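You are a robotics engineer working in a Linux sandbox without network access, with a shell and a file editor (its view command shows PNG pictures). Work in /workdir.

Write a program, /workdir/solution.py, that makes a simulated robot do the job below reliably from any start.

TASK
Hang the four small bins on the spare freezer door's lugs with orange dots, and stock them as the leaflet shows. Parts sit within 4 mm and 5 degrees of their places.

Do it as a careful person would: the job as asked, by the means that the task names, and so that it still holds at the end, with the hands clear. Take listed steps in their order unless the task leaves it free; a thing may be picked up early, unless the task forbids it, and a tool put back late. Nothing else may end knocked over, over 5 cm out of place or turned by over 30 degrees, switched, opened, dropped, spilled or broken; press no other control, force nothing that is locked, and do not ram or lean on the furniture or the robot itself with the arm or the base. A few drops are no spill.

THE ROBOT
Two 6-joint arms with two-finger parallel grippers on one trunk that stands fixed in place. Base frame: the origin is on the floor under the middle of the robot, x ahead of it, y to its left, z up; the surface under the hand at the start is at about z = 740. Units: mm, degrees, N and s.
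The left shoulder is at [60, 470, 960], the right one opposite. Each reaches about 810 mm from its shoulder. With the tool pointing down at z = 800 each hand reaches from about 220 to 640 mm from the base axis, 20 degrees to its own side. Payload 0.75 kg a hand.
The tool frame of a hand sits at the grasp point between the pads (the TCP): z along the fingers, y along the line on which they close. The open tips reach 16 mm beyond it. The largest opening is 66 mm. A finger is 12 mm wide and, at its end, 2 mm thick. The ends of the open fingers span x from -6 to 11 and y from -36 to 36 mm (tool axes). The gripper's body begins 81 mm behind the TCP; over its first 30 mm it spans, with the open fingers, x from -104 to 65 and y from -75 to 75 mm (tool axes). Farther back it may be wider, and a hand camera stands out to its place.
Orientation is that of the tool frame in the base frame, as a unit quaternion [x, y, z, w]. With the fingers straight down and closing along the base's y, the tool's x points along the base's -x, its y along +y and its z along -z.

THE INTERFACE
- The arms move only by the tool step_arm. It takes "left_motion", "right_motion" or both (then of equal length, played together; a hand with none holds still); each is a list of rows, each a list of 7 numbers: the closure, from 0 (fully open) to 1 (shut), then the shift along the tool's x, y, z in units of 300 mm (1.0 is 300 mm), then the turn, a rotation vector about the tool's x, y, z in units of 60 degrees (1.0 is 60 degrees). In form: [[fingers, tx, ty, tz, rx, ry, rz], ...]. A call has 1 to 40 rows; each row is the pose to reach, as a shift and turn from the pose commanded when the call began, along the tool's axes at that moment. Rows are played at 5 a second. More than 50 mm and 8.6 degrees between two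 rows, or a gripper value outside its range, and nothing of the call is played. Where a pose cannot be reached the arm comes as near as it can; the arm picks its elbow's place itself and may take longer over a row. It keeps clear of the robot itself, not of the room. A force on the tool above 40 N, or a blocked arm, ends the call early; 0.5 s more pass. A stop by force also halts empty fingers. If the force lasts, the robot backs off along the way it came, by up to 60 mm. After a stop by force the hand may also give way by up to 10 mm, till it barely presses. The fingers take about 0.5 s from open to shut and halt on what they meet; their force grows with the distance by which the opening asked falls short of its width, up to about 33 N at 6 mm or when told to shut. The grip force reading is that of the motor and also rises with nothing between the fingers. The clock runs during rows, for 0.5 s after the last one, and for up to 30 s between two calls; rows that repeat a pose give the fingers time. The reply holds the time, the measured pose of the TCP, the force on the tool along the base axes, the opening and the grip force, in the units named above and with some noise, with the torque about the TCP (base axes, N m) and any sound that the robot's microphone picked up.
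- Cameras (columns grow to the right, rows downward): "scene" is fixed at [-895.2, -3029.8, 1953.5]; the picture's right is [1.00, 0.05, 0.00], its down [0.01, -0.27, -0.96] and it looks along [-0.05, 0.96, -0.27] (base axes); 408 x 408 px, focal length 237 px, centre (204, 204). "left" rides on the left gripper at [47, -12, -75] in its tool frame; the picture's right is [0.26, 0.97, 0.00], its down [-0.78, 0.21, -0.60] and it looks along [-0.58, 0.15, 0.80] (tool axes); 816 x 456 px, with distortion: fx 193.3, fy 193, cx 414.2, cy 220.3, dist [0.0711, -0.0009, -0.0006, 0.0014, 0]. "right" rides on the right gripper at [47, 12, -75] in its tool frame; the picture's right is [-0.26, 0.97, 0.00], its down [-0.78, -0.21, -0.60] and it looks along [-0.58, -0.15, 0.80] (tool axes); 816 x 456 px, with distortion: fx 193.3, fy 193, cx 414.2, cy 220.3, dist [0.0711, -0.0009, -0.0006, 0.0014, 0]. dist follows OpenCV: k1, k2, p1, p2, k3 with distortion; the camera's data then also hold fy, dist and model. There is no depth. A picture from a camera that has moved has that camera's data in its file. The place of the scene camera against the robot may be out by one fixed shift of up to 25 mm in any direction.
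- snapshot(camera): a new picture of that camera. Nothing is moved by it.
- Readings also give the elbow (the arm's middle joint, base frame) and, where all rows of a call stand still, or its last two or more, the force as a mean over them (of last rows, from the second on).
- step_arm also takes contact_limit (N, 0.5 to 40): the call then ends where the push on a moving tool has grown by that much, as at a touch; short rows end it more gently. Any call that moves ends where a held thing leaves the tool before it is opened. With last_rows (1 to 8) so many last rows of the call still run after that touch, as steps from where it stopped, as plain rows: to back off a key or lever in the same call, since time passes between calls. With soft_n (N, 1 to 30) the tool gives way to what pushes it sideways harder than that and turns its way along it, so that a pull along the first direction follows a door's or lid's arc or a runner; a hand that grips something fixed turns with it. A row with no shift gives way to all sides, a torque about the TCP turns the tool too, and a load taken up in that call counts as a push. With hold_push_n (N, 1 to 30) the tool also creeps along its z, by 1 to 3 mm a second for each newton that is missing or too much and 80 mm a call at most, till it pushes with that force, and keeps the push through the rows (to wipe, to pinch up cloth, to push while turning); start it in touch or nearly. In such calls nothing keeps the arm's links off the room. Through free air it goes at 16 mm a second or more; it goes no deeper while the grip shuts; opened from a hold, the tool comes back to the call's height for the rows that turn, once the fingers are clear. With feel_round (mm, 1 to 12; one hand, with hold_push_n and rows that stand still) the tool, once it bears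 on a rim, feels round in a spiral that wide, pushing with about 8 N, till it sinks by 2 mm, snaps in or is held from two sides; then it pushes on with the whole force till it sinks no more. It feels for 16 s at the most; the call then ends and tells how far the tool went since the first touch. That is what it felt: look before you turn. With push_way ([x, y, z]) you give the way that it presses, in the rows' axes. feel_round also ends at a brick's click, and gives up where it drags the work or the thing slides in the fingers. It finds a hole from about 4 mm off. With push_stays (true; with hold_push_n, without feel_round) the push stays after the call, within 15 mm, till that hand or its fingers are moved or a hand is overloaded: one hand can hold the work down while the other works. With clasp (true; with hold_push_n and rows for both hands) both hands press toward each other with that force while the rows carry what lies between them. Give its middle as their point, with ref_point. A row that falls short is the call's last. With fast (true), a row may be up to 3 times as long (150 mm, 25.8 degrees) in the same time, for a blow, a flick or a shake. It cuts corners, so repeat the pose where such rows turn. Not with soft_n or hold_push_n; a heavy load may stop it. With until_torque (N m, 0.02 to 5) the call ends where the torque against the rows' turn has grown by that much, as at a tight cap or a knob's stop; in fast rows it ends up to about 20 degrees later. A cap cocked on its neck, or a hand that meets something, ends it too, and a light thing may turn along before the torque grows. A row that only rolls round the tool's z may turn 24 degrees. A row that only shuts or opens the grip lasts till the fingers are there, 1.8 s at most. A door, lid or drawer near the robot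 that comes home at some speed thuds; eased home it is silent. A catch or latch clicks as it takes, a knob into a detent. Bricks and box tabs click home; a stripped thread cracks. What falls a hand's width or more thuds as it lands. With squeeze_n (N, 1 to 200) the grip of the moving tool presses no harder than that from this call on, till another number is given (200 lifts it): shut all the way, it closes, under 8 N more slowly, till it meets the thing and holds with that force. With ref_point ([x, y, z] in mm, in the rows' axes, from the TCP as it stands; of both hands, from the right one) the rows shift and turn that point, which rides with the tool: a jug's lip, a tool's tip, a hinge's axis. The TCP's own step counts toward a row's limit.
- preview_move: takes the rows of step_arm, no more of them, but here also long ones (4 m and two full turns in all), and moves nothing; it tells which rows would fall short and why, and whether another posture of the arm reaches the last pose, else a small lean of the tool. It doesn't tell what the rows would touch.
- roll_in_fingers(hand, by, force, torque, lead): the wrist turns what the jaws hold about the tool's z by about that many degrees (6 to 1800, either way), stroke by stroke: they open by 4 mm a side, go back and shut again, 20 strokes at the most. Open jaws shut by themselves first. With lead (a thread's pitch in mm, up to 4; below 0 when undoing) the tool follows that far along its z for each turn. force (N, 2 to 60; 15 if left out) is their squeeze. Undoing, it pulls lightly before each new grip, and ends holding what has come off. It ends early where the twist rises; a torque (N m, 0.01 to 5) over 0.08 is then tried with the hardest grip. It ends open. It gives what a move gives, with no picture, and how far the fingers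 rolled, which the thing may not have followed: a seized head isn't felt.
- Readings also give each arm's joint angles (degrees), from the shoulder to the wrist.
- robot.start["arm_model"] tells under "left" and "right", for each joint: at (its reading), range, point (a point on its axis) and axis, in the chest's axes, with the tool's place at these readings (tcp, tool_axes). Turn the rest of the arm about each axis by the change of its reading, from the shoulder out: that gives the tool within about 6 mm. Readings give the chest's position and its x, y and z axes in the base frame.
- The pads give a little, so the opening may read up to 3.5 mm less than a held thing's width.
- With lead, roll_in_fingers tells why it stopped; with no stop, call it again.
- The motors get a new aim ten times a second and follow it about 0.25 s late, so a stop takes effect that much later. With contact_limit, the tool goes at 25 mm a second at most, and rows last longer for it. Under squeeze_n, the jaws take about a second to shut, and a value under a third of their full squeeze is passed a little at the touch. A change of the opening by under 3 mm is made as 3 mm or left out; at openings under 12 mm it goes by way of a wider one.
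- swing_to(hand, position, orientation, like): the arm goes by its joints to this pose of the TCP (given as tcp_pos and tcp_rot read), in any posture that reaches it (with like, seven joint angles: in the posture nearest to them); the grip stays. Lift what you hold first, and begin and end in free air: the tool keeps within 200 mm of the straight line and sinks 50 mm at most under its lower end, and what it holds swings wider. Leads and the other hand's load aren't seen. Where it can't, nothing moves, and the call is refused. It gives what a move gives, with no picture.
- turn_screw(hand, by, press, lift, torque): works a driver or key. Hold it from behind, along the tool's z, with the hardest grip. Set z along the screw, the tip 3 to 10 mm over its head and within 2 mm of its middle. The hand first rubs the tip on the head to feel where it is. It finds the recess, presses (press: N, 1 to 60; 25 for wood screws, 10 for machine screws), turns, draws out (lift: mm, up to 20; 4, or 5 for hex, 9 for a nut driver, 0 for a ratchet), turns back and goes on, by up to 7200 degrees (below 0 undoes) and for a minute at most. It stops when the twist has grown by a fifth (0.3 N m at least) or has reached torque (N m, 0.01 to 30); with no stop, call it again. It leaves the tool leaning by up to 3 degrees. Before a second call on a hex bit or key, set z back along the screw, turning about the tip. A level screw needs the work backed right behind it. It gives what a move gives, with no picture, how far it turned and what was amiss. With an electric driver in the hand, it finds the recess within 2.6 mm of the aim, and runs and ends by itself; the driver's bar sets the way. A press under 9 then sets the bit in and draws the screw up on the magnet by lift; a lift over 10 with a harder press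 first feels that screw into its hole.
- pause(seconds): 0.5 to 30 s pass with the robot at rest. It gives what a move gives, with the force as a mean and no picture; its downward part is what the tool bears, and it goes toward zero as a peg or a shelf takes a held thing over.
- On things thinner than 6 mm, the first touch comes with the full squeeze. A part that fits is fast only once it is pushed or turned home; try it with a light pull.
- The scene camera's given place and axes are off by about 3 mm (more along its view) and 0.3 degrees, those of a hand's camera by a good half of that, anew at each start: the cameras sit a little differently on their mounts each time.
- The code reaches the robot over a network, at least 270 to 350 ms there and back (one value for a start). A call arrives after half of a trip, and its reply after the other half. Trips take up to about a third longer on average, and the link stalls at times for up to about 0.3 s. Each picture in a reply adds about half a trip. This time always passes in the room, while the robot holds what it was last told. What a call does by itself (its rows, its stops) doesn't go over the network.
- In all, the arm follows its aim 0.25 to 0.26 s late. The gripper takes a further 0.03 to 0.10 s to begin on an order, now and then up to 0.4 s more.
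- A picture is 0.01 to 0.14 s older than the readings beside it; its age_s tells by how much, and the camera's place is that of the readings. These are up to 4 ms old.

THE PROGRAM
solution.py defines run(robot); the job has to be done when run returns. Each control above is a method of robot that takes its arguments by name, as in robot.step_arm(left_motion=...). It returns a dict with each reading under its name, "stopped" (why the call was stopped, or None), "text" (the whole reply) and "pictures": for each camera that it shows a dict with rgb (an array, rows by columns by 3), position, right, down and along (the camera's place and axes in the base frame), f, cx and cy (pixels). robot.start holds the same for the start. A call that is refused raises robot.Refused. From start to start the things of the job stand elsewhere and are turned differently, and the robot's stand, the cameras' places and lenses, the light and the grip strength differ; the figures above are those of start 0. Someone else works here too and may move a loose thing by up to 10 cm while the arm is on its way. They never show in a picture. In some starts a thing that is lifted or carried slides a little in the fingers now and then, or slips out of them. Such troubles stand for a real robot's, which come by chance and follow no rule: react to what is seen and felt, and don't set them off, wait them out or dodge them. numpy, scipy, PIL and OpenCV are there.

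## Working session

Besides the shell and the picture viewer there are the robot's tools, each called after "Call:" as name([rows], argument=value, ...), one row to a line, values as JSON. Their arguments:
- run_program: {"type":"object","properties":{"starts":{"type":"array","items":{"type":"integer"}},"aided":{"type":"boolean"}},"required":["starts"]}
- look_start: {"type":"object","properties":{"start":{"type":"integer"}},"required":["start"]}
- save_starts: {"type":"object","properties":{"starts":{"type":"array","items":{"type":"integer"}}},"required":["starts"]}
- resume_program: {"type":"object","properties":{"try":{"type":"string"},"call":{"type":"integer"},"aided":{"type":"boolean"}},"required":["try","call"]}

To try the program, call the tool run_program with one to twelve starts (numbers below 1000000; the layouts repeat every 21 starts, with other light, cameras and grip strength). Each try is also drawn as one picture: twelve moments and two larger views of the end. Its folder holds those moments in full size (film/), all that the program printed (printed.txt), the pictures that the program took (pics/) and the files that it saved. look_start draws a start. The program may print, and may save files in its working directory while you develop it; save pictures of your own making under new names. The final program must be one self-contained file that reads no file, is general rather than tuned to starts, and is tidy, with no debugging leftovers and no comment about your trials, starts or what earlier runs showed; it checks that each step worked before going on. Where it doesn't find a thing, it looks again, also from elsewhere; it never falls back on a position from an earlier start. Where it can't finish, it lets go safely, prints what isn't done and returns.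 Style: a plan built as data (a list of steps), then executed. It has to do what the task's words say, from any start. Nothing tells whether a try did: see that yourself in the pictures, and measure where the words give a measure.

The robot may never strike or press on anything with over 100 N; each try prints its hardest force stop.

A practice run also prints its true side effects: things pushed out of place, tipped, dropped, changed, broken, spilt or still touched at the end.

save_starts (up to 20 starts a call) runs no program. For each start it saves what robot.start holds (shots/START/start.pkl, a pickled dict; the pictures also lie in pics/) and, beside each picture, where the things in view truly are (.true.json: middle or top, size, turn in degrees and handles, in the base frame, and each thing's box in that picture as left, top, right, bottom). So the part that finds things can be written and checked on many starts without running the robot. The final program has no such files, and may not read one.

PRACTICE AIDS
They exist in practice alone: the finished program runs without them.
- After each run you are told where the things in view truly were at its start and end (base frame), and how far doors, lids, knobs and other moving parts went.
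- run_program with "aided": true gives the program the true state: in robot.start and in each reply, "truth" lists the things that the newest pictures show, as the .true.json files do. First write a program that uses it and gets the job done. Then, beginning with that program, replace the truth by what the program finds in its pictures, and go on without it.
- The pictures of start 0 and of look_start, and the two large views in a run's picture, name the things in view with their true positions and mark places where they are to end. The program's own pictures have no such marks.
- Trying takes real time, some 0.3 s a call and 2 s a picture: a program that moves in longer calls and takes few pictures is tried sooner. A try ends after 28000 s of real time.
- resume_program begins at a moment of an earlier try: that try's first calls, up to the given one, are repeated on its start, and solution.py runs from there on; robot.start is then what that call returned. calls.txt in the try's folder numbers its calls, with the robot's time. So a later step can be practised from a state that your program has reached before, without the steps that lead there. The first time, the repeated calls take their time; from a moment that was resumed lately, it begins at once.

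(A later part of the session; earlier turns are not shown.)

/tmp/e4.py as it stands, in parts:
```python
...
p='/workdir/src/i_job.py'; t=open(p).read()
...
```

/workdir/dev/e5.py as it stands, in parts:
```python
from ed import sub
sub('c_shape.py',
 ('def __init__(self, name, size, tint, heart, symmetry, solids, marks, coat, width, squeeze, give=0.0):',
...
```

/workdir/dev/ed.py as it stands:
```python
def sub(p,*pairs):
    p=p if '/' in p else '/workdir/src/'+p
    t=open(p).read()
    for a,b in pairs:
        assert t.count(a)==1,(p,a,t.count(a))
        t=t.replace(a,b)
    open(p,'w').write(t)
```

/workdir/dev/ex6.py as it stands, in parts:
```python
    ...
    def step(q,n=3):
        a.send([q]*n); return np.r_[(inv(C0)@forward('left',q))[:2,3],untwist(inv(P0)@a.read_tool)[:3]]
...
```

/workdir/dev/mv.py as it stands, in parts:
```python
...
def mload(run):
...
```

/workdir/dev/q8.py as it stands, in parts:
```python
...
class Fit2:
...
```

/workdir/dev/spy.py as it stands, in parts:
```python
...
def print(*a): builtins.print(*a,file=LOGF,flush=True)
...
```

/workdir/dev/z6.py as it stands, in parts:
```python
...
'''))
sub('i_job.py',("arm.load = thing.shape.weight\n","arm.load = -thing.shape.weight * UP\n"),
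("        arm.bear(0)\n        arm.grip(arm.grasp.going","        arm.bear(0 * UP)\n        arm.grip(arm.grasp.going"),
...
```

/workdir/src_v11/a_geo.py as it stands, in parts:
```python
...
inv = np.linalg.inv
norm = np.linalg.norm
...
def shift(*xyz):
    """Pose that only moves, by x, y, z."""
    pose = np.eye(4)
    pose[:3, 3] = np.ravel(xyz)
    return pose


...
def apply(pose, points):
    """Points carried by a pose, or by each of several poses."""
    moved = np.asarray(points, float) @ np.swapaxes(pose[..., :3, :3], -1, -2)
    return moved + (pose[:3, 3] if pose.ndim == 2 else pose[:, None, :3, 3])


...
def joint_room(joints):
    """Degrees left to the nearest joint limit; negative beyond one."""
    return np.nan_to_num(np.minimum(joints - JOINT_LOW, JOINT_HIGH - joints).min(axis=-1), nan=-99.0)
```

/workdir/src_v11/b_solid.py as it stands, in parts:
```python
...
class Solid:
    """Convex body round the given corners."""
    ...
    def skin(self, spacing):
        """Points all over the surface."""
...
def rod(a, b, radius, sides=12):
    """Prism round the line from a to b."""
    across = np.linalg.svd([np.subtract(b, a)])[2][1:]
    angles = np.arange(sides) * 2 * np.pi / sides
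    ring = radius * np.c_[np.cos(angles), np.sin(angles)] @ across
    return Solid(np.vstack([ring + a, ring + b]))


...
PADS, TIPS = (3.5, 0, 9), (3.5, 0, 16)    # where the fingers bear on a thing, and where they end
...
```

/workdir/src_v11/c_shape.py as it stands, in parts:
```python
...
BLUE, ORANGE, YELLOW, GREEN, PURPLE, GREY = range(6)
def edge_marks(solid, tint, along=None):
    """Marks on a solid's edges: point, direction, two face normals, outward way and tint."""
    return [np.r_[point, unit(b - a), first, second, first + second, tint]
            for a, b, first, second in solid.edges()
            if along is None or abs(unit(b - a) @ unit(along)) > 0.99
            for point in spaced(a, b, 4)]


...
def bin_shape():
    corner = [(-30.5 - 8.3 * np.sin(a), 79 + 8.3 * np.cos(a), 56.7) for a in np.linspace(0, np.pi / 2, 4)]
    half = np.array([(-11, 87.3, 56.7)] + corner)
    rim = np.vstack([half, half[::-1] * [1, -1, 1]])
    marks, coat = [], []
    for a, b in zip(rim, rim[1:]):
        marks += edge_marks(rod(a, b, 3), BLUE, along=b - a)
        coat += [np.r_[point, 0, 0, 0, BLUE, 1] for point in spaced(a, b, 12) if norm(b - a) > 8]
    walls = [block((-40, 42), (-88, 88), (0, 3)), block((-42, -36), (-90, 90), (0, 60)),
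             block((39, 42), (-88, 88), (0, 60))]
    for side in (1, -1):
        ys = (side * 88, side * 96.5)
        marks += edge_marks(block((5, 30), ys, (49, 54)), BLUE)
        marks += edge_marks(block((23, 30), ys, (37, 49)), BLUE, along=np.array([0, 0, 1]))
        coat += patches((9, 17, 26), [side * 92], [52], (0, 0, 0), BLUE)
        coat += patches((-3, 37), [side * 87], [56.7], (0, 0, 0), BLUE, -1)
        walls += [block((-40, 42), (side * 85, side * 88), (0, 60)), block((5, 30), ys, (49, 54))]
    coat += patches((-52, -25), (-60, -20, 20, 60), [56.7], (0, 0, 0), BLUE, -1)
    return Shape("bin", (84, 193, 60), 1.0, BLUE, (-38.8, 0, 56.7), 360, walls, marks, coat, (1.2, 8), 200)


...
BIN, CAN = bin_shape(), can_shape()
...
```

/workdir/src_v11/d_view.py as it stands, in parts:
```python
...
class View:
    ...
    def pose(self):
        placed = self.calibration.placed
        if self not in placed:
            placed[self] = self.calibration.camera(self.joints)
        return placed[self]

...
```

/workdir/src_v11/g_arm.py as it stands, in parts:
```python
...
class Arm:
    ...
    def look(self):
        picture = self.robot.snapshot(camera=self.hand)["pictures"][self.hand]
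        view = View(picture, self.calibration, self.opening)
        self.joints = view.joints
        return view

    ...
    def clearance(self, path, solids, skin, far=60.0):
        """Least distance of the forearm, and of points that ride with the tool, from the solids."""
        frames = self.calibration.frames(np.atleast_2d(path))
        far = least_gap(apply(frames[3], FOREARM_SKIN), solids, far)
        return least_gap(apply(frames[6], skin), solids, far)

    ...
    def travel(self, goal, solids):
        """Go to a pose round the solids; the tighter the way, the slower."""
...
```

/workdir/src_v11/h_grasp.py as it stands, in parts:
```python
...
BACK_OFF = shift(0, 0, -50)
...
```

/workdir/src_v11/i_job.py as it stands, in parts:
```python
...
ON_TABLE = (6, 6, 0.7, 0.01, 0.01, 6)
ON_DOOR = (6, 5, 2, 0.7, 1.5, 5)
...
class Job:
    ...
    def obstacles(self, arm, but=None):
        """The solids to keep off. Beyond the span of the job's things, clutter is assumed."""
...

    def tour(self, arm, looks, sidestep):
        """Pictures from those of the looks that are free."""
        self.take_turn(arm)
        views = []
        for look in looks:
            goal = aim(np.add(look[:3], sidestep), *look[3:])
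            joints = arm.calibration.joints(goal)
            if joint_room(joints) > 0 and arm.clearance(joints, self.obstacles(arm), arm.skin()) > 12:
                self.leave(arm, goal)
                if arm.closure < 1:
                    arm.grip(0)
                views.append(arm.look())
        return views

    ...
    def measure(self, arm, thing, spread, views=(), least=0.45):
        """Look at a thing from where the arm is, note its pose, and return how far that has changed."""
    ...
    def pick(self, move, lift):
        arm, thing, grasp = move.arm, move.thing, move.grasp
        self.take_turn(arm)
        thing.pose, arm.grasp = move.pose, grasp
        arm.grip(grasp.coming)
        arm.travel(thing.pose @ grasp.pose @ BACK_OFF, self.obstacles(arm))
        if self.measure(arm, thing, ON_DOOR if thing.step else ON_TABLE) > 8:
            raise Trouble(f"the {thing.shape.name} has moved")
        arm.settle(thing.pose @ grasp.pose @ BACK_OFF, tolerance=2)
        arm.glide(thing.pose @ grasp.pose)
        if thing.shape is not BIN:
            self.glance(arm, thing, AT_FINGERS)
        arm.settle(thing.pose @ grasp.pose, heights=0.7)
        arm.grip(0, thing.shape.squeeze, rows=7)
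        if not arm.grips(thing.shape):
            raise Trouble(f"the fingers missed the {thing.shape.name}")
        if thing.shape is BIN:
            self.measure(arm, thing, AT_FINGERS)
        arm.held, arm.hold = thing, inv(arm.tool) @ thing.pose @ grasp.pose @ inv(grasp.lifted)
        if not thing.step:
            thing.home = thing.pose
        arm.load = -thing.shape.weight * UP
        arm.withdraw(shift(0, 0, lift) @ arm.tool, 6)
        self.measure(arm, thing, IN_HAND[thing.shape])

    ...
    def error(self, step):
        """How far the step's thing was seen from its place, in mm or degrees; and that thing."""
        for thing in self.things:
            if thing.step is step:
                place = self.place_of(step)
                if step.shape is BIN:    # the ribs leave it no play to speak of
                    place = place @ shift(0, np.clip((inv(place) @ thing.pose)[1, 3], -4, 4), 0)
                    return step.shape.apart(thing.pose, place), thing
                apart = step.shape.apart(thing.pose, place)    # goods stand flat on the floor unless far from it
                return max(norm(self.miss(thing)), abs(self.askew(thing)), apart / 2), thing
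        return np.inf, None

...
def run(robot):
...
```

```bash
cd /workdir; cat src/b_solid.py; cat src/a_geo.py | head -70
```

```text
from a_geo import *

# ------------------------------------------------------------------ solids


def spaced(a, b, spacing, ends=False):
    """Points along a line."""
    count = max(1, round(norm(np.subtract(b, a)) / spacing))
    shares = np.linspace(0, 1, count + 1) if ends else (np.arange(count) + 0.5) / count
    return np.asarray(a) + shares[:, None] * np.subtract(b, a)


class Solid:
    """Convex body round the given corners."""

    def __init__(self, corners):
        self.hull = ConvexHull(np.asarray(corners, float))
        self.corners = self.hull.points[self.hull.vertices]
        self.planes = np.unique(self.hull.equations.round(5), axis=0)

    def moved(self, pose):
        other = object.__new__(Solid)
        other.corners, other.planes = apply(pose, self.corners), self.planes @ inv(pose)
        return other

    def edges(self):
        """Both ends and both face normals of each edge."""
        normals = self.hull.equations[:, :3]
        for face, neighbours in enumerate(self.hull.neighbors):
            for k, other in enumerate(neighbours):
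                if other > face and normals[face] @ normals[other] < 0.9999:
                    a, b = self.hull.points[np.delete(self.hull.simplices[face], k)]
                    yield a, b, normals[face], normals[other]

    def skin(self, spacing):
        """Points all over the surface."""
        points = [self.corners] + [spaced(a, b, spacing) for a, b, _, _ in self.edges()]
        for a, b, c in self.hull.points[self.hull.simplices]:
            count = int(max(norm(b - a), norm(c - a)) / spacing) + 1
            points += [spaced(a + (b - a) * s, a + (c - a) * s, spacing)
                       for s in np.linspace(0, 1, count + 1)[1:]]
        points = np.vstack(points)
        return points[np.unique((points / (0.7 * spacing)).round(), axis=0, return_index=True)[1]]

    def gap(self, points):
        """Distance of the points from the solid (never too large); negative inside."""
        return (points @ self.planes[:, :3].T + self.planes[:, 3]).max(axis=-1)

    def hides(self, eye, points, margin=0.0):
        """Which points lie behind the solid, grown by the margin, as seen from the eye."""
        start = self.planes[:, :3] @ eye + self.planes[:, 3] - margin
        rate = (points - eye) @ self.planes[:, :3].T + 1e-9
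        share = -start / rate
        enter = np.where(rate < 0, share, 0).max(axis=-1)
        return np.maximum(enter, 0) < np.where(rate > 0, share, 1).min(axis=-1).clip(max=1)


def block(x, y, z):
    """Box between the given pairs of bounds."""
    return Solid(list(itertools.product(x, y, z)))


def rod(a, b, radius, sides=12):
    """Prism round the line from a to b."""
    across = np.linalg.svd([np.subtract(b, a)])[2][1:]
    angles = np.arange(sides) * 2 * np.pi / sides
    ring = radius * np.c_[np.cos(angles), np.sin(angles)] @ across
    return Solid(np.vstack([ring + a, ring + b]))


def least_gap(points, solids, far=60.0):
    """Smallest distance between the points and the solids, up to far."""
    points = points.reshape(-1, 3)
    low, high = points.min(axis=0), points.max(axis=0)
    for solid in solids:
        start, end = solid.corners.min(axis=0) - max(far, 0), solid.corners.max(axis=0) + max(far, 0)
        if (start < high).all() and (end > low).all():
            near = points[((points > start) & (points < end)).all(axis=1)]
            if len(near):
                far = min(far, solid.gap(near).min())
    return far


# The hand, in the tool's frame. A finger's y counts outward from the inner face of its tip.
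FULL_OPENING = 66.0
FINGER = [Solid([(x, y, z) for x, ys, z in [(-2, (0, 2.5), 16), (9, (0, 2.5), 16), (18, (4.5, 20.5), -39),
                                            (-16, (4.5,), -39), (-23, (25.5,), -46),
                                            (-22, (6.5, 26), -60), (19, (6.5, 25), -60)] for y in ys]),
          Solid([(x, y, z) for xs, z in [((0, 18), -41), ((0, 25), -49), ((-22, 25), -57),
                                         ((-22, 19), -81)] for x in xs for y in (6.5, 25)])]
PALM = [block((-30, 30), (-75, 75), (-111, -81)), block((30, 66), (-34, 34), (-110, -68)),
        block((-104, -30), (-24, 24), (-145, -88)), block((-38, 38), (-36, 36), (-225, -111))]
PADS, TIPS = (3.5, 0, 9), (3.5, 0, 16)    # where the fingers bear on a thing, and where they end
FINGER_SKIN = np.vstack([FINGER[0].skin(8), FINGER[1].skin(16)])
PALM_SKIN = np.vstack([part.skin(17) for part in PALM])
FOREARM_SKIN = rod((0, 0, 0), (0, 0, 100), 40, 6).skin(35)


def finger_poses(opening):
    return [shift(0, side * opening / 2, 0) @ np.diag([1.0, side, 1, 1]) for side in (1, -1)]


@functools.lru_cache(64)
def hand_skin(opening):
    return np.vstack([apply(pose, FINGER_SKIN) for pose in finger_poses(opening)] + [PALM_SKIN])
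import collections
import contextlib
import copy
import functools
import itertools
import weakref

import cv2
import numpy as np
from scipy.optimize import least_squares
from scipy.sparse.csgraph import dijkstra
from scipy.spatial import ConvexHull
from scipy.spatial.transform import Rotation

inv = np.linalg.inv
norm = np.linalg.norm
UP = np.array([0.0, 0, 1])


class Trouble(Exception):
    """A step did not work."""


# ---------------------------------------------------------------- geometry

def shift(*xyz):
    """Pose that only moves, by x, y, z."""
    pose = np.eye(4)
    pose[:3, 3] = np.ravel(xyz)
    return pose


def turn(axis, degrees):
    """Pose (or poses) that only turns about the axis 'x', 'y' or 'z'."""
    k = "xyz".index(axis)
    i, j = (k + 1) % 3, (k + 2) % 3
    cos, sin = np.cos(np.radians(degrees)), np.sin(np.radians(degrees))
    pose = np.zeros(np.shape(degrees) + (4, 4))
    pose[..., k, k] = pose[..., 3, 3] = 1
    pose[..., i, i], pose[..., i, j], pose[..., j, i], pose[..., j, j] = cos, -sin, sin, cos
    return pose


def twist(six):
    """Pose from a shift in mm and a rotation vector in degrees."""
    pose = shift(six[:3])
    pose[:3, :3] = cv2.Rodrigues(np.radians(np.asarray(six[3:6], float)))[0]
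    return pose


def untwist(pose):
    return np.r_[pose[:3, 3], Rotation.from_matrix(pose[:3, :3]).as_rotvec(degrees=True)]


def apply(pose, points):
    """Points carried by a pose, or by each of several poses."""
    moved = np.asarray(points, float) @ np.swapaxes(pose[..., :3, :3], -1, -2)
    return moved + (pose[:3, 3] if pose.ndim == 2 else pose[:, None, :3, 3])


def unit(vectors):
    return vectors / np.maximum(norm(vectors, axis=-1, keepdims=True), 1e-9)


def ramp(value, low, high):
    return np.clip((value - low) / (high - low), 0, 1)


def aim(position, heading, pitch, roll=0.0):
    """Tool pose; pitch 0 points down, pitch 90 points level along the heading."""
```

```bash
cd /workdir/dev; export PYTHONPATH=$PYTHONPATH:../src; cat > q9.py <<'EOF'
from q8 import *
import c_shape
def shape_with(r,sides):
    r0=c_shape.rod; c_shape.rod=lambda a,b,_:r0(a,b,r,sides); s=c_shape.bin_shape(); c_shape.rod=r0; return s
V={(r,n):shape_with(r,n) for r,n in ((3,12),(3.1,12),(3.2,12),(3.3,12),(3.15,24))}
def one(run):
    out=[]
    M=mload(run)
    for m in M:
        if m['true'] is None or m['tag'] in('inspect',) or m['shape']!='bin': continue
        sh=m['sh']; g=m['door'][:3,3]-[626,166 if run.endswith('start10') else 116,740]
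        pivot=None
        if m['held']:
            pivot=m['guess'].copy(); pivot[:3,3]=apply(m['view'].tool,PADS)
        spread=np.multiply(m['spread'],[1]*5+[bool(sh.symmetry) or 0.01])
        t=np.array(m['true'].raw['centre'],float)+g
        if norm(apply(m['guess'],sh.middle[:3,3])-t)>12: continue
        eye=apply(inv(m['guess']),m['view'].pose[:3,3])
        guess=m['guess'] if eye[2]>90 else shift(t-apply(m['guess'],sh.middle[:3,3]))@m['guess']
        row=dict(run=run,n=m['n'],tag=m['tag'],shape=sh.name,held=m['held'],eg=apply(guess,sh.middle[:3,3])-t,eye=eye,res={})
        for k,s in V.items():
            f=Fit2(s,guess,[m['view']],spread,m['screens'],pivot,1e-3)
            row['res'][k]=(guess[:3,:3].T@(apply(f.pose,sh.middle[:3,3])-t),f.edges,f.bloom,f.doubt)
        out.append(row)
    return out
if __name__=='__main__':
    runs=[f'045_start{s}' for s in (0,2,3,12)]+[f'044_start{s}' for s in range(11,17)]
    with mp.Pool(2) as p: R=sum(p.map(one,runs),[])
    G=collections.defaultdict(list); np.set_printoptions(precision=2)
    for r in R: G[r['tag'][:8],r['held'],bool(r['eye'][2]<90)].append(r)
    for k in sorted(G):
        rs=G[k]
        if len(rs)<3: continue
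        print(k,len(rs),'guess rms',np.sqrt((np.array([r['eg'] for r in rs])**2).mean(0)))
        for b in V:
            e=np.array([r['res'][b][0] for r in rs]); print('     ',b,'mean',e.mean(0),'rms',np.sqrt((e**2).mean(0)),'max',abs(e).max(0),'e %.2f'%np.mean([r['res'][b][1] for r in rs]))
EOF
time python3 q9.py
```

```text
('carry', True, False) 53 guess rms [0.58 0.66 0.99]
      (3, 12) mean [ 0.22  0.24 -0.74] rms [0.64 0.66 1.07] max [1.91 1.58 3.27] e 0.75
      (3.1, 12) mean [ 0.41  0.2  -1.01] rms [0.79 0.64 1.43] max [2.04 1.59 3.84] e 0.75
      (3.2, 12) mean [ 0.56  0.13 -1.37] rms [0.92 0.63 1.88] max [2.48 1.58 4.61] e 0.74
      (3.3, 12) mean [ 0.73  0.07 -1.67] rms [1.09 0.62 2.27] max [3.04 1.58 5.01] e 0.71
      (3.15, 24) mean [ 0.51  0.13 -1.34] rms [0.88 0.63 1.84] max [2.25 1.58 4.42] e 0.74
('carry', True, True) 10 guess rms [0. 0. 0.]
      (3, 12) mean [-0.71  0.05  0.12] rms [1.02 0.24 0.32] max [1.89 0.65 0.58] e 0.77
      (3.1, 12) mean [0.06 0.08 0.15] rms [0.83 0.19 0.54] max [2.15 0.54 1.37] e 0.78
      (3.2, 12) mean [ 0.76  0.13 -0.01] rms [1.03 0.22 0.4 ] max [2.56 0.54 0.67] e 0.79
      (3.3, 12) mean [ 1.45  0.18 -0.11] rms [1.8  0.24 0.49] max [3.87 0.37 0.88] e 0.76
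      (3.15, 24) mean [0.53 0.12 0.02] rms [0.94 0.2  0.35] max [2.5  0.53 0.56] e 0.79
('check', False, False) 62 guess rms [1.11 1.39 0.93]
      (3, 12) mean [-0.12 -0.02 -0.85] rms [1.15 0.58 1.12] max [4.74 1.38 2.29] e 0.77
      (3.1, 12) mean [ 0.01 -0.02 -0.93] rms [0.9  0.58 1.19] max [3.68 1.36 2.55] e 0.76
      (3.2, 12) mean [ 0.16  0.02 -1.04] rms [0.68 0.62 1.27] max [2.51 1.86 2.71] e 0.75
      (3.3, 12) mean [ 0.33  0.03 -1.14] rms [0.73 0.65 1.34] max [2.36 2.39 2.72] e 0.74
      (3.15, 24) mean [ 0.12  0.01 -1.  ] rms [0.7  0.62 1.24] max [2.4  1.87 2.68] e 0.76
('hang', True, False) 36 guess rms [0.89 0.58 1.52]
      (3, 12) mean [ 0.11  0.33 -0.32] rms [0.76 0.66 1.29] max [1.58 1.74 4.81] e 0.68
      (3.1, 12) mean [ 0.17  0.3  -0.46] rms [0.84 0.66 1.49] max [2.06 1.75 5.29] e 0.68
      (3.2, 12) mean [ 0.23  0.26 -0.61] rms [0.94 0.65 1.68] max [2.4  1.74 5.74] e 0.65
      (3.3, 12) mean [ 0.4   0.23 -0.77] rms [1.01 0.64 1.81] max [2.67 1.74 6.06] e 0.61
      (3.15, 24) mean [ 0.35  0.27 -0.54] rms [1.02 0.66 1.6 ] max [2.32 1.74 5.98] e 0.65
('hang', True, True) 5 guess rms [0. 0. 0.]
      (3, 12) mean [-0.95  0.09 -0.52] rms [1.23 0.11 0.75] max [1.94 0.16 1.17] e 0.71
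      (3.1, 12) mean [-0.12  0.04 -0.56] rms [0.63 0.06 0.78] max [1.09 0.08 1.24] e 0.73
      (3.2, 12) mean [ 0.8  -0.02 -0.57] rms [1.04 0.06 0.83] max [1.95 0.09 1.38] e 0.75
      (3.3, 12) mean [ 1.98  0.   -0.6 ] rms [2.07 0.08 0.84] max [2.9  0.12 1.38] e 0.74
      (3.15, 24) mean [ 0.56  0.   -0.54] rms [0.77 0.07 0.81] max [1.49 0.1  1.31] e 0.75
('pick', False, False) 114 guess rms [1.35 0.73 0.62]
      (3, 12) mean [ 0.18 -0.03 -0.45] rms [0.83 0.64 0.61] max [5.62 1.51 1.26] e 0.79
      (3.1, 12) mean [ 0.22 -0.03 -0.51] rms [0.74 0.63 0.64] max [4.49 1.5  1.38] e 0.79
      (3.2, 12) mean [ 0.25 -0.04 -0.59] rms [0.67 0.62 0.7 ] max [2.82 1.51 1.45] e 0.77
      (3.3, 12) mean [ 0.28 -0.05 -0.64] rms [0.63 0.61 0.76] max [1.4  1.53 1.76] e 0.73
      (3.15, 24) mean [ 0.25 -0.04 -0.57] rms [0.68 0.62 0.68] max [3.13 1.53 1.47] e 0.78
('pick', False, True) 14 guess rms [0. 0. 0.]
      (3, 12) mean [-1.33 -0.13 -0.43] rms [1.68 0.45 0.62] max [3.54 1.03 1.5 ] e 0.74
      (3.1, 12) mean [-0.37 -0.03 -0.64] rms [0.98 0.38 0.75] max [2.61 0.63 1.62] e 0.76
      (3.2, 12) mean [ 0.5   0.13 -0.84] rms [1.02 0.62 0.91] max [1.93 1.32 1.74] e 0.75
      (3.3, 12) mean [ 1.26  0.27 -1.01] rms [1.7  0.86 1.05] max [2.63 1.95 1.44] e 0.75
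      (3.15, 24) mean [ 0.29  0.07 -0.79] rms [0.74 0.49 0.86] max [1.55 1.01 1.72] e 0.76
('pick', True, False) 53 guess rms [1.85 1.62 1.2 ]
      (3, 12) mean [-0.23 -0.1  -0.6 ] rms [1.81 0.6  0.89] max [8.05 1.31 1.89] e 0.74
      (3.1, 12) mean [-0.09 -0.15 -0.95] rms [1.96 0.59 1.28] max [8.16 1.24 2.71] e 0.74
      (3.2, 12) mean [ 0.11 -0.21 -1.28] rms [1.9  0.59 1.69] max [7.85 1.27 3.64] e 0.73
      (3.3, 12) mean [ 0.33 -0.28 -1.63] rms [1.99 0.61 2.13] max [7.21 1.27 4.47] e 0.72
      (3.15, 24) mean [ 0.05 -0.23 -1.28] rms [1.93 0.61 1.69] max [8.42 1.37 3.43] e 0.73
('pick', True, True) 11 guess rms [0. 0. 0.]
      (3, 12) mean [-0.35  0.14  0.09] rms [0.8  0.31 0.75] max [1.46 0.83 1.44] e 0.77
      (3.1, 12) mean [0.32 0.18 0.01] rms [0.8  0.32 0.78] max [1.4  0.86 1.43] e 0.77
      (3.2, 12) mean [ 1.05  0.2  -0.09] rms [1.3  0.35 0.81] max [2.16 0.88 1.5 ] e 0.77
      (3.3, 12) mean [ 1.75  0.2  -0.1 ] rms [1.93 0.36 0.86] max [2.82 0.8  1.53] e 0.75
      (3.15, 24) mean [ 0.75  0.19 -0.15] rms [1.1  0.34 0.8 ] max [1.96 0.89 1.49] e 0.77
real	0m34.699s
user	1m6.791s
sys	0m0.713s
```

```bash
cd /workdir/dev; export PYTHONPATH=$PYTHONPATH:../src; python3 - <<'EOF'
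s=open('q9.py').read()
s=s.replace("c_shape.rod=lambda a,b,_:r0(a,b,r,sides)","c_shape.rod=lambda a,b,_:Solid((r0(a,b,r,12).corners-[0,0,56.7])*[1,1,sides/r]+[0,0,56.7])")
s=s.replace("((3,12),(3.1,12),(3.2,12),(3.3,12),(3.15,24))","((3,3),(3,3.15),(2.85,3.15),(2.7,3.15),(2.85,3.25),(2.7,3.25))")
open('q9.py','w').write(s)
EOF
time python3 q9.py
```

```text
('carry', True, False) 53 guess rms [0.58 0.66 0.99]
      (3, 3) mean [ 0.22  0.24 -0.74] rms [0.64 0.66 1.07] max [1.91 1.58 3.27] e 0.75
      (3, 3.15) mean [ 0.21  0.24 -0.74] rms [0.62 0.65 1.08] max [1.89 1.58 3.27] e 0.75
      (2.85, 3.15) mean [-0.05  0.31 -0.26] rms [0.59 0.69 0.66] max [1.87 1.58 2.14] e 0.75
      (2.7, 3.15) mean [-0.27  0.39  0.27] rms [0.82 0.74 0.89] max [2.26 1.7  2.44] e 0.74
      (2.85, 3.25) mean [-0.05  0.31 -0.27] rms [0.6  0.69 0.66] max [1.83 1.58 2.14] e 0.74
      (2.7, 3.25) mean [-0.26  0.39  0.26] rms [0.82 0.74 0.89] max [2.26 1.68 2.44] e 0.74
('carry', True, True) 10 guess rms [0. 0. 0.]
      (3, 3) mean [-0.71  0.05  0.12] rms [1.02 0.24 0.32] max [1.89 0.65 0.58] e 0.77
      (3, 3.15) mean [0.28 0.1  0.04] rms [0.85 0.19 0.35] max [2.25 0.51 0.55] e 0.79
      (2.85, 3.15) mean [0.19 0.08 0.1 ] rms [0.86 0.2  0.35] max [2.25 0.58 0.56] e 0.79
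      (2.7, 3.15) mean [0.1  0.06 0.12] rms [0.91 0.19 0.35] max [2.25 0.55 0.56] e 0.79
      (2.85, 3.25) mean [0.87 0.12 0.04] rms [1.26 0.21 0.38] max [2.88 0.49 0.56] e 0.78
      (2.7, 3.25) mean [0.68 0.09 0.08] rms [1.2  0.18 0.38] max [2.88 0.44 0.54] e 0.78
('check', False, False) 62 guess rms [1.11 1.39 0.93]
      (3, 3) mean [-0.12 -0.02 -0.85] rms [1.15 0.58 1.12] max [4.74 1.38 2.29] e 0.77
      (3, 3.15) mean [ 0.04 -0.02 -0.91] rms [0.85 0.58 1.15] max [3.34 1.34 2.31] e 0.77
      (2.85, 3.15) mean [ 0.01 -0.03 -0.8 ] rms [0.9  0.58 1.04] max [3.43 1.4  2.19] e 0.77
      (2.7, 3.15) mean [-0.01 -0.03 -0.7 ] rms [0.95 0.6  0.97] max [3.65 1.43 2.22] e 0.77
      (2.85, 3.25) mean [ 0.13 -0.02 -0.84] rms [0.7  0.6  1.06] max [2.49 1.43 2.32] e 0.77
      (2.7, 3.25) mean [ 0.1  -0.03 -0.75] rms [0.78 0.6  0.99] max [2.44 1.36 2.34] e 0.77
('hang', True, False) 36 guess rms [0.89 0.58 1.52]
      (3, 3) mean [ 0.11  0.33 -0.32] rms [0.76 0.66 1.29] max [1.58 1.74 4.81] e 0.68
      (3, 3.15) mean [ 0.1   0.32 -0.34] rms [0.72 0.66 1.3 ] max [1.57 1.75 4.81] e 0.68
      (2.85, 3.15) mean [-0.01  0.35 -0.13] rms [0.61 0.66 1.06] max [1.53 1.75 3.73] e 0.70
      (2.7, 3.15) mean [-0.11  0.4   0.06] rms [0.63 0.68 0.93] max [1.48 1.75 2.78] e 0.68
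      (2.85, 3.25) mean [-0.01  0.35 -0.13] rms [0.62 0.66 1.07] max [1.51 1.76 3.73] e 0.69
      (2.7, 3.25) mean [-0.07  0.4   0.07] rms [0.63 0.67 0.91] max [1.5  1.75 2.78] e 0.69
('hang', True, True) 5 guess rms [0. 0. 0.]
      (3, 3) mean [-0.95  0.09 -0.52] rms [1.23 0.11 0.75] max [1.94 0.16 1.17] e 0.71
      (3, 3.15) mean [ 0.38  0.01 -0.57] rms [0.72 0.06 0.79] max [1.55 0.1  1.26] e 0.74
      (2.85, 3.15) mean [ 0.38  0.01 -0.57] rms [0.72 0.06 0.79] max [1.55 0.1  1.26] e 0.75
      (2.7, 3.15) mean [ 0.38  0.01 -0.57] rms [0.72 0.06 0.79] max [1.55 0.1  1.26] e 0.75
      (2.85, 3.25) mean [ 1.46  0.01 -0.57] rms [1.58 0.06 0.83] max [2.49 0.1  1.36] e 0.74
      (2.7, 3.25) mean [ 1.46  0.01 -0.57] rms [1.58 0.06 0.83] max [2.49 0.1  1.36] e 0.75
('pick', False, False) 114 guess rms [1.35 0.73 0.62]
      (3, 3) mean [ 0.18 -0.03 -0.45] rms [0.83 0.64 0.61] max [5.62 1.51 1.26] e 0.79
      (3, 3.15) mean [ 0.22 -0.03 -0.46] rms [0.73 0.63 0.61] max [4.17 1.51 1.29] e 0.80
      (2.85, 3.15) mean [ 0.21 -0.02 -0.39] rms [0.75 0.65 0.6 ] max [4.5  1.57 1.26] e 0.80
      (2.7, 3.15) mean [ 0.23 -0.01 -0.33] rms [0.76 0.67 0.6 ] max [4.73 1.62 1.22] e 0.79
      (2.85, 3.25) mean [ 0.23 -0.02 -0.4 ] rms [0.69 0.65 0.61] max [3.4  1.57 1.29] e 0.80
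      (2.7, 3.25) mean [ 0.24 -0.01 -0.34] rms [0.71 0.67 0.61] max [3.69 1.62 1.27] e 0.80
('pick', False, True) 14 guess rms [0. 0. 0.]
      (3, 3) mean [-1.33 -0.13 -0.43] rms [1.68 0.45 0.62] max [3.54 1.03 1.5 ] e 0.74
      (3, 3.15) mean [ 0.02 -0.04 -0.7 ] rms [0.85 0.39 0.8 ] max [2.33 0.67 1.69] e 0.75
      (2.85, 3.15) mean [-0.13 -0.08 -0.64] rms [0.89 0.37 0.77] max [2.55 0.63 1.69] e 0.75
      (2.7, 3.15) mean [-0.23 -0.12 -0.6 ] rms [0.89 0.41 0.75] max [2.52 0.8  1.69] e 0.76
      (2.85, 3.25) mean [ 0.51  0.06 -0.8 ] rms [1.15 0.54 0.87] max [1.95 1.03 1.46] e 0.74
      (2.7, 3.25) mean [ 0.42  0.01 -0.76] rms [1.08 0.46 0.84] max [1.73 0.79 1.46] e 0.75
('pick', True, False) 53 guess rms [1.85 1.62 1.2 ]
      (3, 3) mean [-0.23 -0.1  -0.6 ] rms [1.81 0.6  0.89] max [8.05 1.31 1.89] e 0.74
      (3, 3.15) mean [-0.24 -0.1  -0.61] rms [1.88 0.59 0.9 ] max [8.44 1.23 1.98] e 0.74
      (2.85, 3.15) mean [-0.5  -0.02 -0.12] rms [1.86 0.6  0.72] max [8.42 1.22 1.67] e 0.74
      (2.7, 3.15) mean [-0.67  0.06  0.4 ] rms [1.84 0.65 1.17] max [7.59 1.38 2.89] e 0.73
      (2.85, 3.25) mean [-0.51 -0.02 -0.14] rms [1.93 0.61 0.75] max [8.34 1.23 1.85] e 0.74
      (2.7, 3.25) mean [-0.69  0.06  0.4 ] rms [1.92 0.66 1.18] max [7.76 1.38 2.89] e 0.73
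('pick', True, True) 11 guess rms [0. 0. 0.]
      (3, 3) mean [-0.35  0.14  0.09] rms [0.8  0.31 0.75] max [1.46 0.83 1.44] e 0.77
      (3, 3.15) mean [ 0.61  0.17 -0.01] rms [0.99 0.32 0.78] max [1.81 0.83 1.47] e 0.78
      (2.85, 3.15) mean [ 0.45  0.15 -0.04] rms [0.96 0.31 0.76] max [1.81 0.84 1.47] e 0.78
      (2.7, 3.15) mean [ 0.35  0.14 -0.09] rms [0.95 0.32 0.81] max [1.81 0.89 1.47] e 0.78
      (2.85, 3.25) mean [ 1.12  0.16 -0.06] rms [1.44 0.32 0.78] max [2.53 0.81 1.49] e 0.77
      (2.7, 3.25) mean [ 1.03  0.14 -0.03] rms [1.41 0.31 0.77] max [2.53 0.79 1.49] e 0.77
real	0m38.505s
user	1m14.454s
sys	0m0.671s
```

```bash
cd /workdir/dev; export PYTHONPATH=$PYTHONPATH:../src; python3 - <<'EOF'
from ed import sub
sub('c_shape.py',("marks += edge_marks(rod(a, b, 3), BLUE, along=b - a)","marks += edge_marks(Solid((rod(a, b, 2.85).corners - a) * [1, 1, 1.11] + a), BLUE, along=b - a)"))
sub('i_job.py',
('''    def tour(self, arm, looks, sidestep):''','''    def is_free(self, arm, goal):
        """Whether an empty hand reaches a pose and has room there."""
        joints = arm.calibration.joints(goal)
        return joint_room(joints) > 0 and arm.clearance(joints, self.obstacles(arm), arm.skin()) > 12

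    def tour(self, arm, looks, sidestep):'''),
('''            joints = arm.calibration.joints(goal)
            if joint_room(joints) > 0 and arm.clearance(joints, self.obstacles(arm), arm.skin()) > 12:
                self.leave''','''            if self.is_free(arm, goal):
                self.leave'''),
('''        arm.travel(thing.pose @ grasp.pose @ BACK_OFF, self.obstacles(arm))
        if self.measure(arm, thing, ON_DOOR if thing.step else ON_TABLE) > 8:
''','''        start, views = thing.pose @ grasp.pose @ BACK_OFF, []
        level = thing.shape is BIN and grasp.pose[2, 0] < 0    # a camera level with the rim sees little of its depth
        for height in (45, 0) if level and self.is_free(arm, shift(0, 0, 45) @ start) else (0,):
            arm.travel(shift(0, 0, height) @ start, self.obstacles(arm))
            views.append(arm.look())
        if self.measure(arm, thing, ON_DOOR if thing.step else ON_TABLE, views) > 8:
'''),
('''                if step.shape is BIN:    # the ribs leave it no play to speak of
                    place = place @ shift(0, np.clip((inv(place) @ thing.pose)[1, 3], -4, 4), 0)
''','''                if step.shape is BIN:    # at its right height, the ribs and lugs leave it no play to speak of
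                    place = place @ shift(np.clip((inv(place) @ thing.pose)[:3, 3], (-2.5, -4, 0), (2.5, 4, 0)))
'''))
EOF
./mk.sh base.py spy.py full.py
```

```text
(no output)
```

Call:
run_program(starts=[18,19,2,6,13,10], aided=true)

```text
start 18: the program ran to its end; ended at 1663 s after 652 calls; force stops 0; side effects: none; picture: runs/046_start18/film.png
truly, at the start (base frame, mm): small door bin middle [397.0, 451.0, 774.0], turned -90.0 degrees; small door bin middle [397.0, 239.0, 774.0], turned -90.0 degrees; small door bin middle [503.0, 451.0, 774.0], turned -90.0 degrees; small door bin middle [503.0, 239.0, 774.0], turned -90.0 degrees; peach nectar can middle [394.0, 16.0, 793.0], turned -109.0 degrees; peach nectar can middle [395.0, -68.0, 793.0], turned -84.0 degrees; peach nectar can middle [377.0, -147.0, 793.0], turned 117.0 degrees; lemon ice carton middle [397.0, -252.0, 790.0], turned -86.0 degrees; lemon ice carton middle [491.0, -196.0, 790.0], turned -63.0 degrees; freeze pop box middle [495.0, -53.0, 793.0], turned -87.0 degrees; blue t-shirt middle [490.0, -495.0, 779.0], its own corners (two of the hem, then the upper outer ends) [[409.0, -490.0, 746.0], [485.0, -472.0, 745.0], [506.0, -593.0, 745.0], [429.0, -422.0, 747.0]], the middle of its top edge [582.0, -548.0, 746.0], 17% lying open; white tub middle [481.0, -505.0, 777.0], turned -90.0 degrees
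truly, at the end (base frame, mm): small door bin middle [627.0, 222.0, 1002.0], turned -90.0 degrees; small door bin middle [628.0, 7.0, 867.0], turned -90.0 degrees; small door bin middle [628.0, 8.0, 1047.0], turned -90.0 degrees; small door bin middle [627.0, 222.0, 822.0], turned -90.0 degrees; peach nectar can middle [629.0, 279.0, 845.0], turned -75.0 degrees; peach nectar can middle [628.0, 221.0, 845.0], turned -37.0 degrees; peach nectar can middle [628.0, 166.0, 845.0], turned 148.0 degrees; lemon ice carton middle [627.0, -31.0, 887.0], turned 89.0 degrees; lemon ice carton middle [628.0, 51.0, 887.0], turned -90.0 degrees; freeze pop box middle [628.0, 222.0, 1025.0], turned -90.0 degrees; blue t-shirt middle [490.0, -495.0, 779.0], its own corners (two of the hem, then the upper outer ends) [[409.0, -490.0, 746.0], [485.0, -472.0, 745.0], [506.0, -593.0, 745.0], [429.0, -422.0, 747.0]], the middle of its top edge [582.0, -548.0, 746.0], 17% lying open; white tub middle [481.0, -505.0, 777.0], turned -90.0 degrees; bin tray middle [451.0, 345.0, 747.0], turned -90.0 degrees

start 19: the program ran to its end; ended at 1415 s after 563 calls; force stops 0; side effects: none; picture: runs/046_start19/film.png
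truly, at the start (base frame, mm): small door bin middle [397.0, 451.0, 774.0], turned -90.0 degrees; small door bin middle [397.0, 239.0, 774.0], turned -90.0 degrees; small door bin middle [503.0, 451.0, 774.0], turned -90.0 degrees; small door bin middle [503.0, 239.0, 774.0], turned -90.0 degrees; peach nectar can middle [396.0, 27.0, 793.0], turned 92.0 degrees; peach nectar can middle [384.0, -57.0, 793.0], turned -84.0 degrees; peach nectar can middle [385.0, -141.0, 793.0], turned -59.0 degrees; lemon ice carton middle [386.0, -241.0, 790.0], turned -86.0 degrees; lemon ice carton middle [610.0, -214.0, 786.0], turned 33.0 degrees; freeze pop box middle [484.0, -41.0, 793.0], turned -87.0 degrees; blue t-shirt middle [490.0, -495.0, 779.0], its own corners (two of the hem, then the upper outer ends) [[409.0, -490.0, 746.0], [485.0, -472.0, 745.0], [506.0, -593.0, 745.0], [429.0, -422.0, 747.0]], the middle of its top edge [582.0, -548.0, 746.0], 17% lying open; white tub middle [481.0, -505.0, 777.0], turned -90.0 degrees
truly, at the end (base frame, mm): small door bin middle [627.0, 221.0, 1002.0], turned -90.0 degrees; small door bin middle [627.0, 7.0, 867.0], turned -90.0 degrees; small door bin middle [628.0, 8.0, 1047.0], turned -90.0 degrees; small door bin middle [627.0, 222.0, 822.0], turned -90.0 degrees; peach nectar can middle [628.0, 223.0, 845.0], turned 115.0 degrees; peach nectar can middle [627.0, 280.0, 845.0], turned -49.0 degrees; peach nectar can middle [627.0, 166.0, 845.0], turned -33.0 degrees; lemon ice carton middle [629.0, 51.0, 887.0], turned -90.0 degrees; lemon ice carton middle [630.0, -34.0, 887.0], turned 89.0 degrees; freeze pop box middle [627.0, 222.0, 1025.0], turned -89.0 degrees; blue t-shirt middle [490.0, -495.0, 779.0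], its own corners (two of the hem, then the upper outer ends) [[409.0, -490.0, 746.0], [485.0, -472.0, 745.0], [506.0, -593.0, 745.0], [429.0, -422.0, 747.0]], the middle of its top edge [582.0, -548.0, 746.0], 17% lying open; white tub middle [481.0, -505.0, 777.0], turned -90.0 degrees; bin tray middle [451.0, 345.0, 747.0], turned -90.0 degrees
truly, parts that move: white pizza box lid turns from 90 (shut) to 0 (open) degrees: 0 at the start, 0 to 0 on the way, 0 at the end; white pizza box left side turns from 90 (shut) to 0 (open) degrees: 0 at the start, 0 to 0 on the way, 0 at the end

start 2: the program ran to its end; ended at 1486 s after 622 calls; force stops 0; side effects: none; picture: runs/046_start2/film.png
truly, at the start (base frame, mm): small door bin middle [397.0, 451.0, 774.0], turned -90.0 degrees; small door bin middle [397.0, 239.0, 774.0], turned -90.0 degrees; small door bin middle [503.0, 451.0, 774.0], turned -90.0 degrees; small door bin middle [503.0, 239.0, 774.0], turned -90.0 degrees; peach nectar can middle [399.0, 35.0, 793.0], turned -110.0 degrees; peach nectar can middle [399.0, -49.0, 793.0], turned -85.0 degrees; peach nectar can middle [624.0, -194.0, 789.0], turned -89.0 degrees; lemon ice carton middle [399.0, -233.0, 790.0], turned -87.0 degrees; lemon ice carton middle [488.0, -234.0, 790.0], turned 29.0 degrees; freeze pop box middle [499.0, -35.0, 793.0], turned -88.0 degrees; blue t-shirt middle [490.0, -495.0, 779.0], its own corners (two of the hem, then the upper outer ends) [[409.0, -490.0, 746.0], [485.0, -472.0, 745.0], [506.0, -593.0, 745.0], [429.0, -422.0, 747.0]], the middle of its top edge [582.0, -548.0, 746.0], 17% lying open; white tub middle [481.0, -505.0, 777.0], turned -90.0 degrees
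truly, at the end (base frame, mm): small door bin middle [627.0, 223.0, 1002.0], turned -90.0 degrees; small door bin middle [627.0, 7.0, 867.0], turned -90.0 degrees; small door bin middle [628.0, 8.0, 1047.0], turned -90.0 degrees; small door bin middle [627.0, 223.0, 822.0], turned -90.0 degrees; peach nectar can middle [627.0, 281.0, 845.0], turned -65.0 degrees; peach nectar can middle [629.0, 223.0, 845.0], turned -49.0 degrees; peach nectar can middle [628.0, 165.0, 845.0], turned -113.0 degrees; lemon ice carton middle [628.0, -37.0, 887.0], turned 89.0 degrees; lemon ice carton middle [627.0, 51.0, 887.0], turned 90.0 degrees; freeze pop box middle [642.0, 222.0, 1025.0], turned -90.0 degrees; blue t-shirt middle [490.0, -495.0, 779.0], its own corners (two of the hem, then the upper outer ends) [[409.0, -490.0, 746.0], [485.0, -472.0, 745.0], [506.0, -593.0, 745.0], [429.0, -422.0, 747.0]], the middle of its top edge [582.0, -548.0, 746.0], 17% lying open; white tub middle [481.0, -505.0, 777.0], turned -90.0 degrees; bin tray middle [451.0, 345.0, 747.0], turned -90.0 degrees
truly, parts that move: white pizza box back wall turns from 90 (shut) to 0 (open) degrees: -0 at the start, -0 to -0 on the way, -0 at the end; white pizza box lid turns from 90 (shut) to 0 (open) degrees: 0 at the start, 0 to 0 on the way, 0 at the end; white pizza box left side turns from 90 (shut) to 0 (open) degrees: 0 at the start, 0 to 0 on the way, 0 at the end

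start 6: the program ran to its end; ended at 1388 s after 535 calls; force stops 0; side effects: none; picture: runs/046_start6/film.png
truly, at the start (base frame, mm): small door bin middle [397.0, 451.0, 774.0], turned -90.0 degrees; small door bin middle [397.0, 239.0, 774.0], turned -90.0 degrees; small door bin middle [503.0, 451.0, 774.0], turned -90.0 degrees; small door bin middle [503.0, 239.0, 774.0], turned -90.0 degrees; peach nectar can middle [395.0, 23.0, 793.0], turned -109.0 degrees; peach nectar can middle [396.0, -61.0, 793.0], turned -84.0 degrees; lemon ice carton middle [398.0, -245.0, 790.0], turned -86.0 degrees; lemon ice carton middle [501.0, -229.0, 790.0], turned -177.0 degrees; freeze pop box middle [496.0, -45.0, 793.0], turned -87.0 degrees; blue t-shirt middle [490.0, -495.0, 779.0], its own corners (two of the hem, then the upper outer ends) [[409.0, -490.0, 746.0], [485.0, -472.0, 745.0], [506.0, -593.0, 745.0], [429.0, -422.0, 747.0]], the middle of its top edge [582.0, -548.0, 746.0], 17% lying open; white tub middle [481.0, -505.0, 777.0], turned -90.0 degrees
truly, at the end (base frame, mm): small door bin middle [627.0, 221.0, 1002.0], turned -90.0 degrees; small door bin middle [627.0, 7.0, 867.0], turned -90.0 degrees; small door bin middle [627.0, 8.0, 1047.0], turned -90.0 degrees; small door bin middle [627.0, 223.0, 822.0], turned -90.0 degrees; peach nectar can middle [628.0, 223.0, 845.0], turned -33.0 degrees; peach nectar can middle [628.0, 166.0, 845.0], turned -166.0 degrees; lemon ice carton middle [628.0, -31.0, 887.0], turned -91.0 degrees; lemon ice carton middle [630.0, 51.0, 887.0], turned -91.0 degrees; freeze pop box middle [630.0, 221.0, 1025.0], turned -90.0 degrees; blue t-shirt middle [490.0, -495.0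, 779.0], its own corners (two of the hem, then the upper outer ends) [[409.0, -490.0, 746.0], [485.0, -472.0, 745.0], [506.0, -593.0, 745.0], [429.0, -422.0, 747.0]], the middle of its top edge [582.0, -548.0, 746.0], 17% lying open; white tub middle [481.0, -505.0, 777.0], turned -90.0 degrees; bin tray middle [451.0, 345.0, 747.0], turned -90.0 degrees
truly, parts that move: white pizza box left side turns from 90 (shut) to 0 (open) degrees: 0 at the start, 0 to 0 on the way, 0 at the end

start 13: the program ran to its end; ended at 1709 s after 668 calls; force stops 0; side effects: none; picture: runs/046_start13/film.png
truly, at the start (base frame, mm): small door bin middle [397.0, 451.0, 774.0], turned -90.0 degrees; small door bin middle [397.0, 239.0, 774.0], turned -90.0 degrees; small door bin middle [503.0, 451.0, 774.0], turned -90.0 degrees; small door bin middle [503.0, 239.0, 774.0], turned -90.0 degrees; peach nectar can middle [395.0, 33.0, 793.0], turned -110.0 degrees; peach nectar can middle [395.0, -51.0, 793.0], turned -85.0 degrees; peach nectar can middle [395.0, -135.0, 793.0], turned -60.0 degrees; lemon ice carton middle [411.0, -230.0, 790.0], turned -87.0 degrees; lemon ice carton middle [501.0, -237.0, 790.0], turned -162.0 degrees; freeze pop box middle [495.0, -37.0, 793.0], turned -88.0 degrees; blue t-shirt middle [490.0, -495.0, 779.0], its own corners (two of the hem, then the upper outer ends) [[409.0, -490.0, 746.0], [485.0, -472.0, 745.0], [506.0, -593.0, 745.0], [429.0, -422.0, 747.0]], the middle of its top edge [582.0, -548.0, 746.0], 17% lying open; white tub middle [481.0, -505.0, 777.0], turned -90.0 degrees
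truly, at the end (base frame, mm): small door bin middle [629.0, 223.0, 1002.0], turned -90.0 degrees; small door bin middle [628.0, 8.0, 867.0], turned -90.0 degrees; small door bin middle [628.0, 8.0, 1047.0], turned -90.0 degrees; small door bin middle [629.0, 222.0, 822.0], turned -90.0 degrees; peach nectar can middle [629.0, 279.0, 845.0], turned -81.0 degrees; peach nectar can middle [628.0, 224.0, 845.0], turned -38.0 degrees; peach nectar can middle [631.0, 165.0, 845.0], turned -33.0 degrees; lemon ice carton middle [629.0, -32.0, 887.0], turned -90.0 degrees; lemon ice carton middle [628.0, 51.0, 887.0], turned -90.0 degrees; freeze pop box middle [627.0, 224.0, 1025.0], turned -90.0 degrees; blue t-shirt middle [490.0, -495.0, 779.0], its own corners (two of the hem, then the upper outer ends) [[409.0, -490.0, 746.0], [485.0, -472.0, 745.0], [506.0, -593.0, 745.0], [429.0, -422.0, 747.0]], the middle of its top edge [582.0, -548.0, 746.0], 17% lying open; white tub middle [481.0, -505.0, 777.0], turned -90.0 degrees; bin tray middle [451.0, 345.0, 747.0], turned -90.0 degrees
truly, parts that move: white pizza box left side turns from 90 (shut) to 0 (open) degrees: 0 at the start, 0 to 0 on the way, 0 at the end

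start 10: the program ran to its end; ended at 1784 s after 693 calls; force stops 0; side effects: none; picture: runs/046_start10/film.png
truly, at the start (base frame, mm): small door bin middle [397.0, 501.0, 774.0], turned -90.0 degrees; small door bin middle [397.0, 289.0, 774.0], turned -90.0 degrees; small door bin middle [503.0, 501.0, 774.0], turned -90.0 degrees; small door bin middle [503.0, 289.0, 774.0], turned -90.0 degrees; peach nectar can middle [399.0, 85.0, 793.0], turned -110.0 degrees; peach nectar can middle [399.0, 1.0, 793.0], turned -85.0 degrees; peach nectar can middle [522.0, -121.0, 793.0], turned 84.0 degrees; lemon ice carton middle [399.0, -183.0, 790.0], turned -87.0 degrees; lemon ice carton middle [393.0, -264.0, 786.0], turned -4.0 degrees; freeze pop box middle [499.0, 15.0, 793.0], turned -88.0 degrees; blue t-shirt middle [490.0, -445.0, 779.0], its own corners (two of the hem, then the upper outer ends) [[409.0, -440.0, 746.0], [485.0, -422.0, 745.0], [506.0, -543.0, 745.0], [429.0, -372.0, 747.0]], the middle of its top edge [582.0, -498.0, 746.0], 17% lying open; white tub middle [481.0, -455.0, 777.0], turned -90.0 degrees
truly, at the end (base frame, mm): small door bin middle [395.0, 501.0, 774.0], turned -91.0 degrees; small door bin middle [627.0, 58.0, 867.0], turned -90.0 degrees; small door bin middle [627.0, 272.0, 1002.0], turned -90.0 degrees; lemon ice carton middle [627.0, 102.0, 887.0], turned -87.0 degrees; lemon ice carton middle [628.0, 18.0, 887.0], turned 91.0 degrees; freeze pop box middle [499.0, 15.0, 793.0], turned -88.0 degrees; blue t-shirt middle [490.0, -445.0, 779.0], its own corners (two of the hem, then the upper outer ends) [[409.0, -440.0, 746.0], [485.0, -422.0, 745.0], [506.0, -543.0, 745.0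], [429.0, -372.0, 747.0]], the middle of its top edge [582.0, -498.0, 746.0], 17% lying open; white tub middle [481.0, -455.0, 777.0], turned -90.0 degrees; bin tray middle [451.0, 395.0, 747.0], turned -90.0 degrees
```

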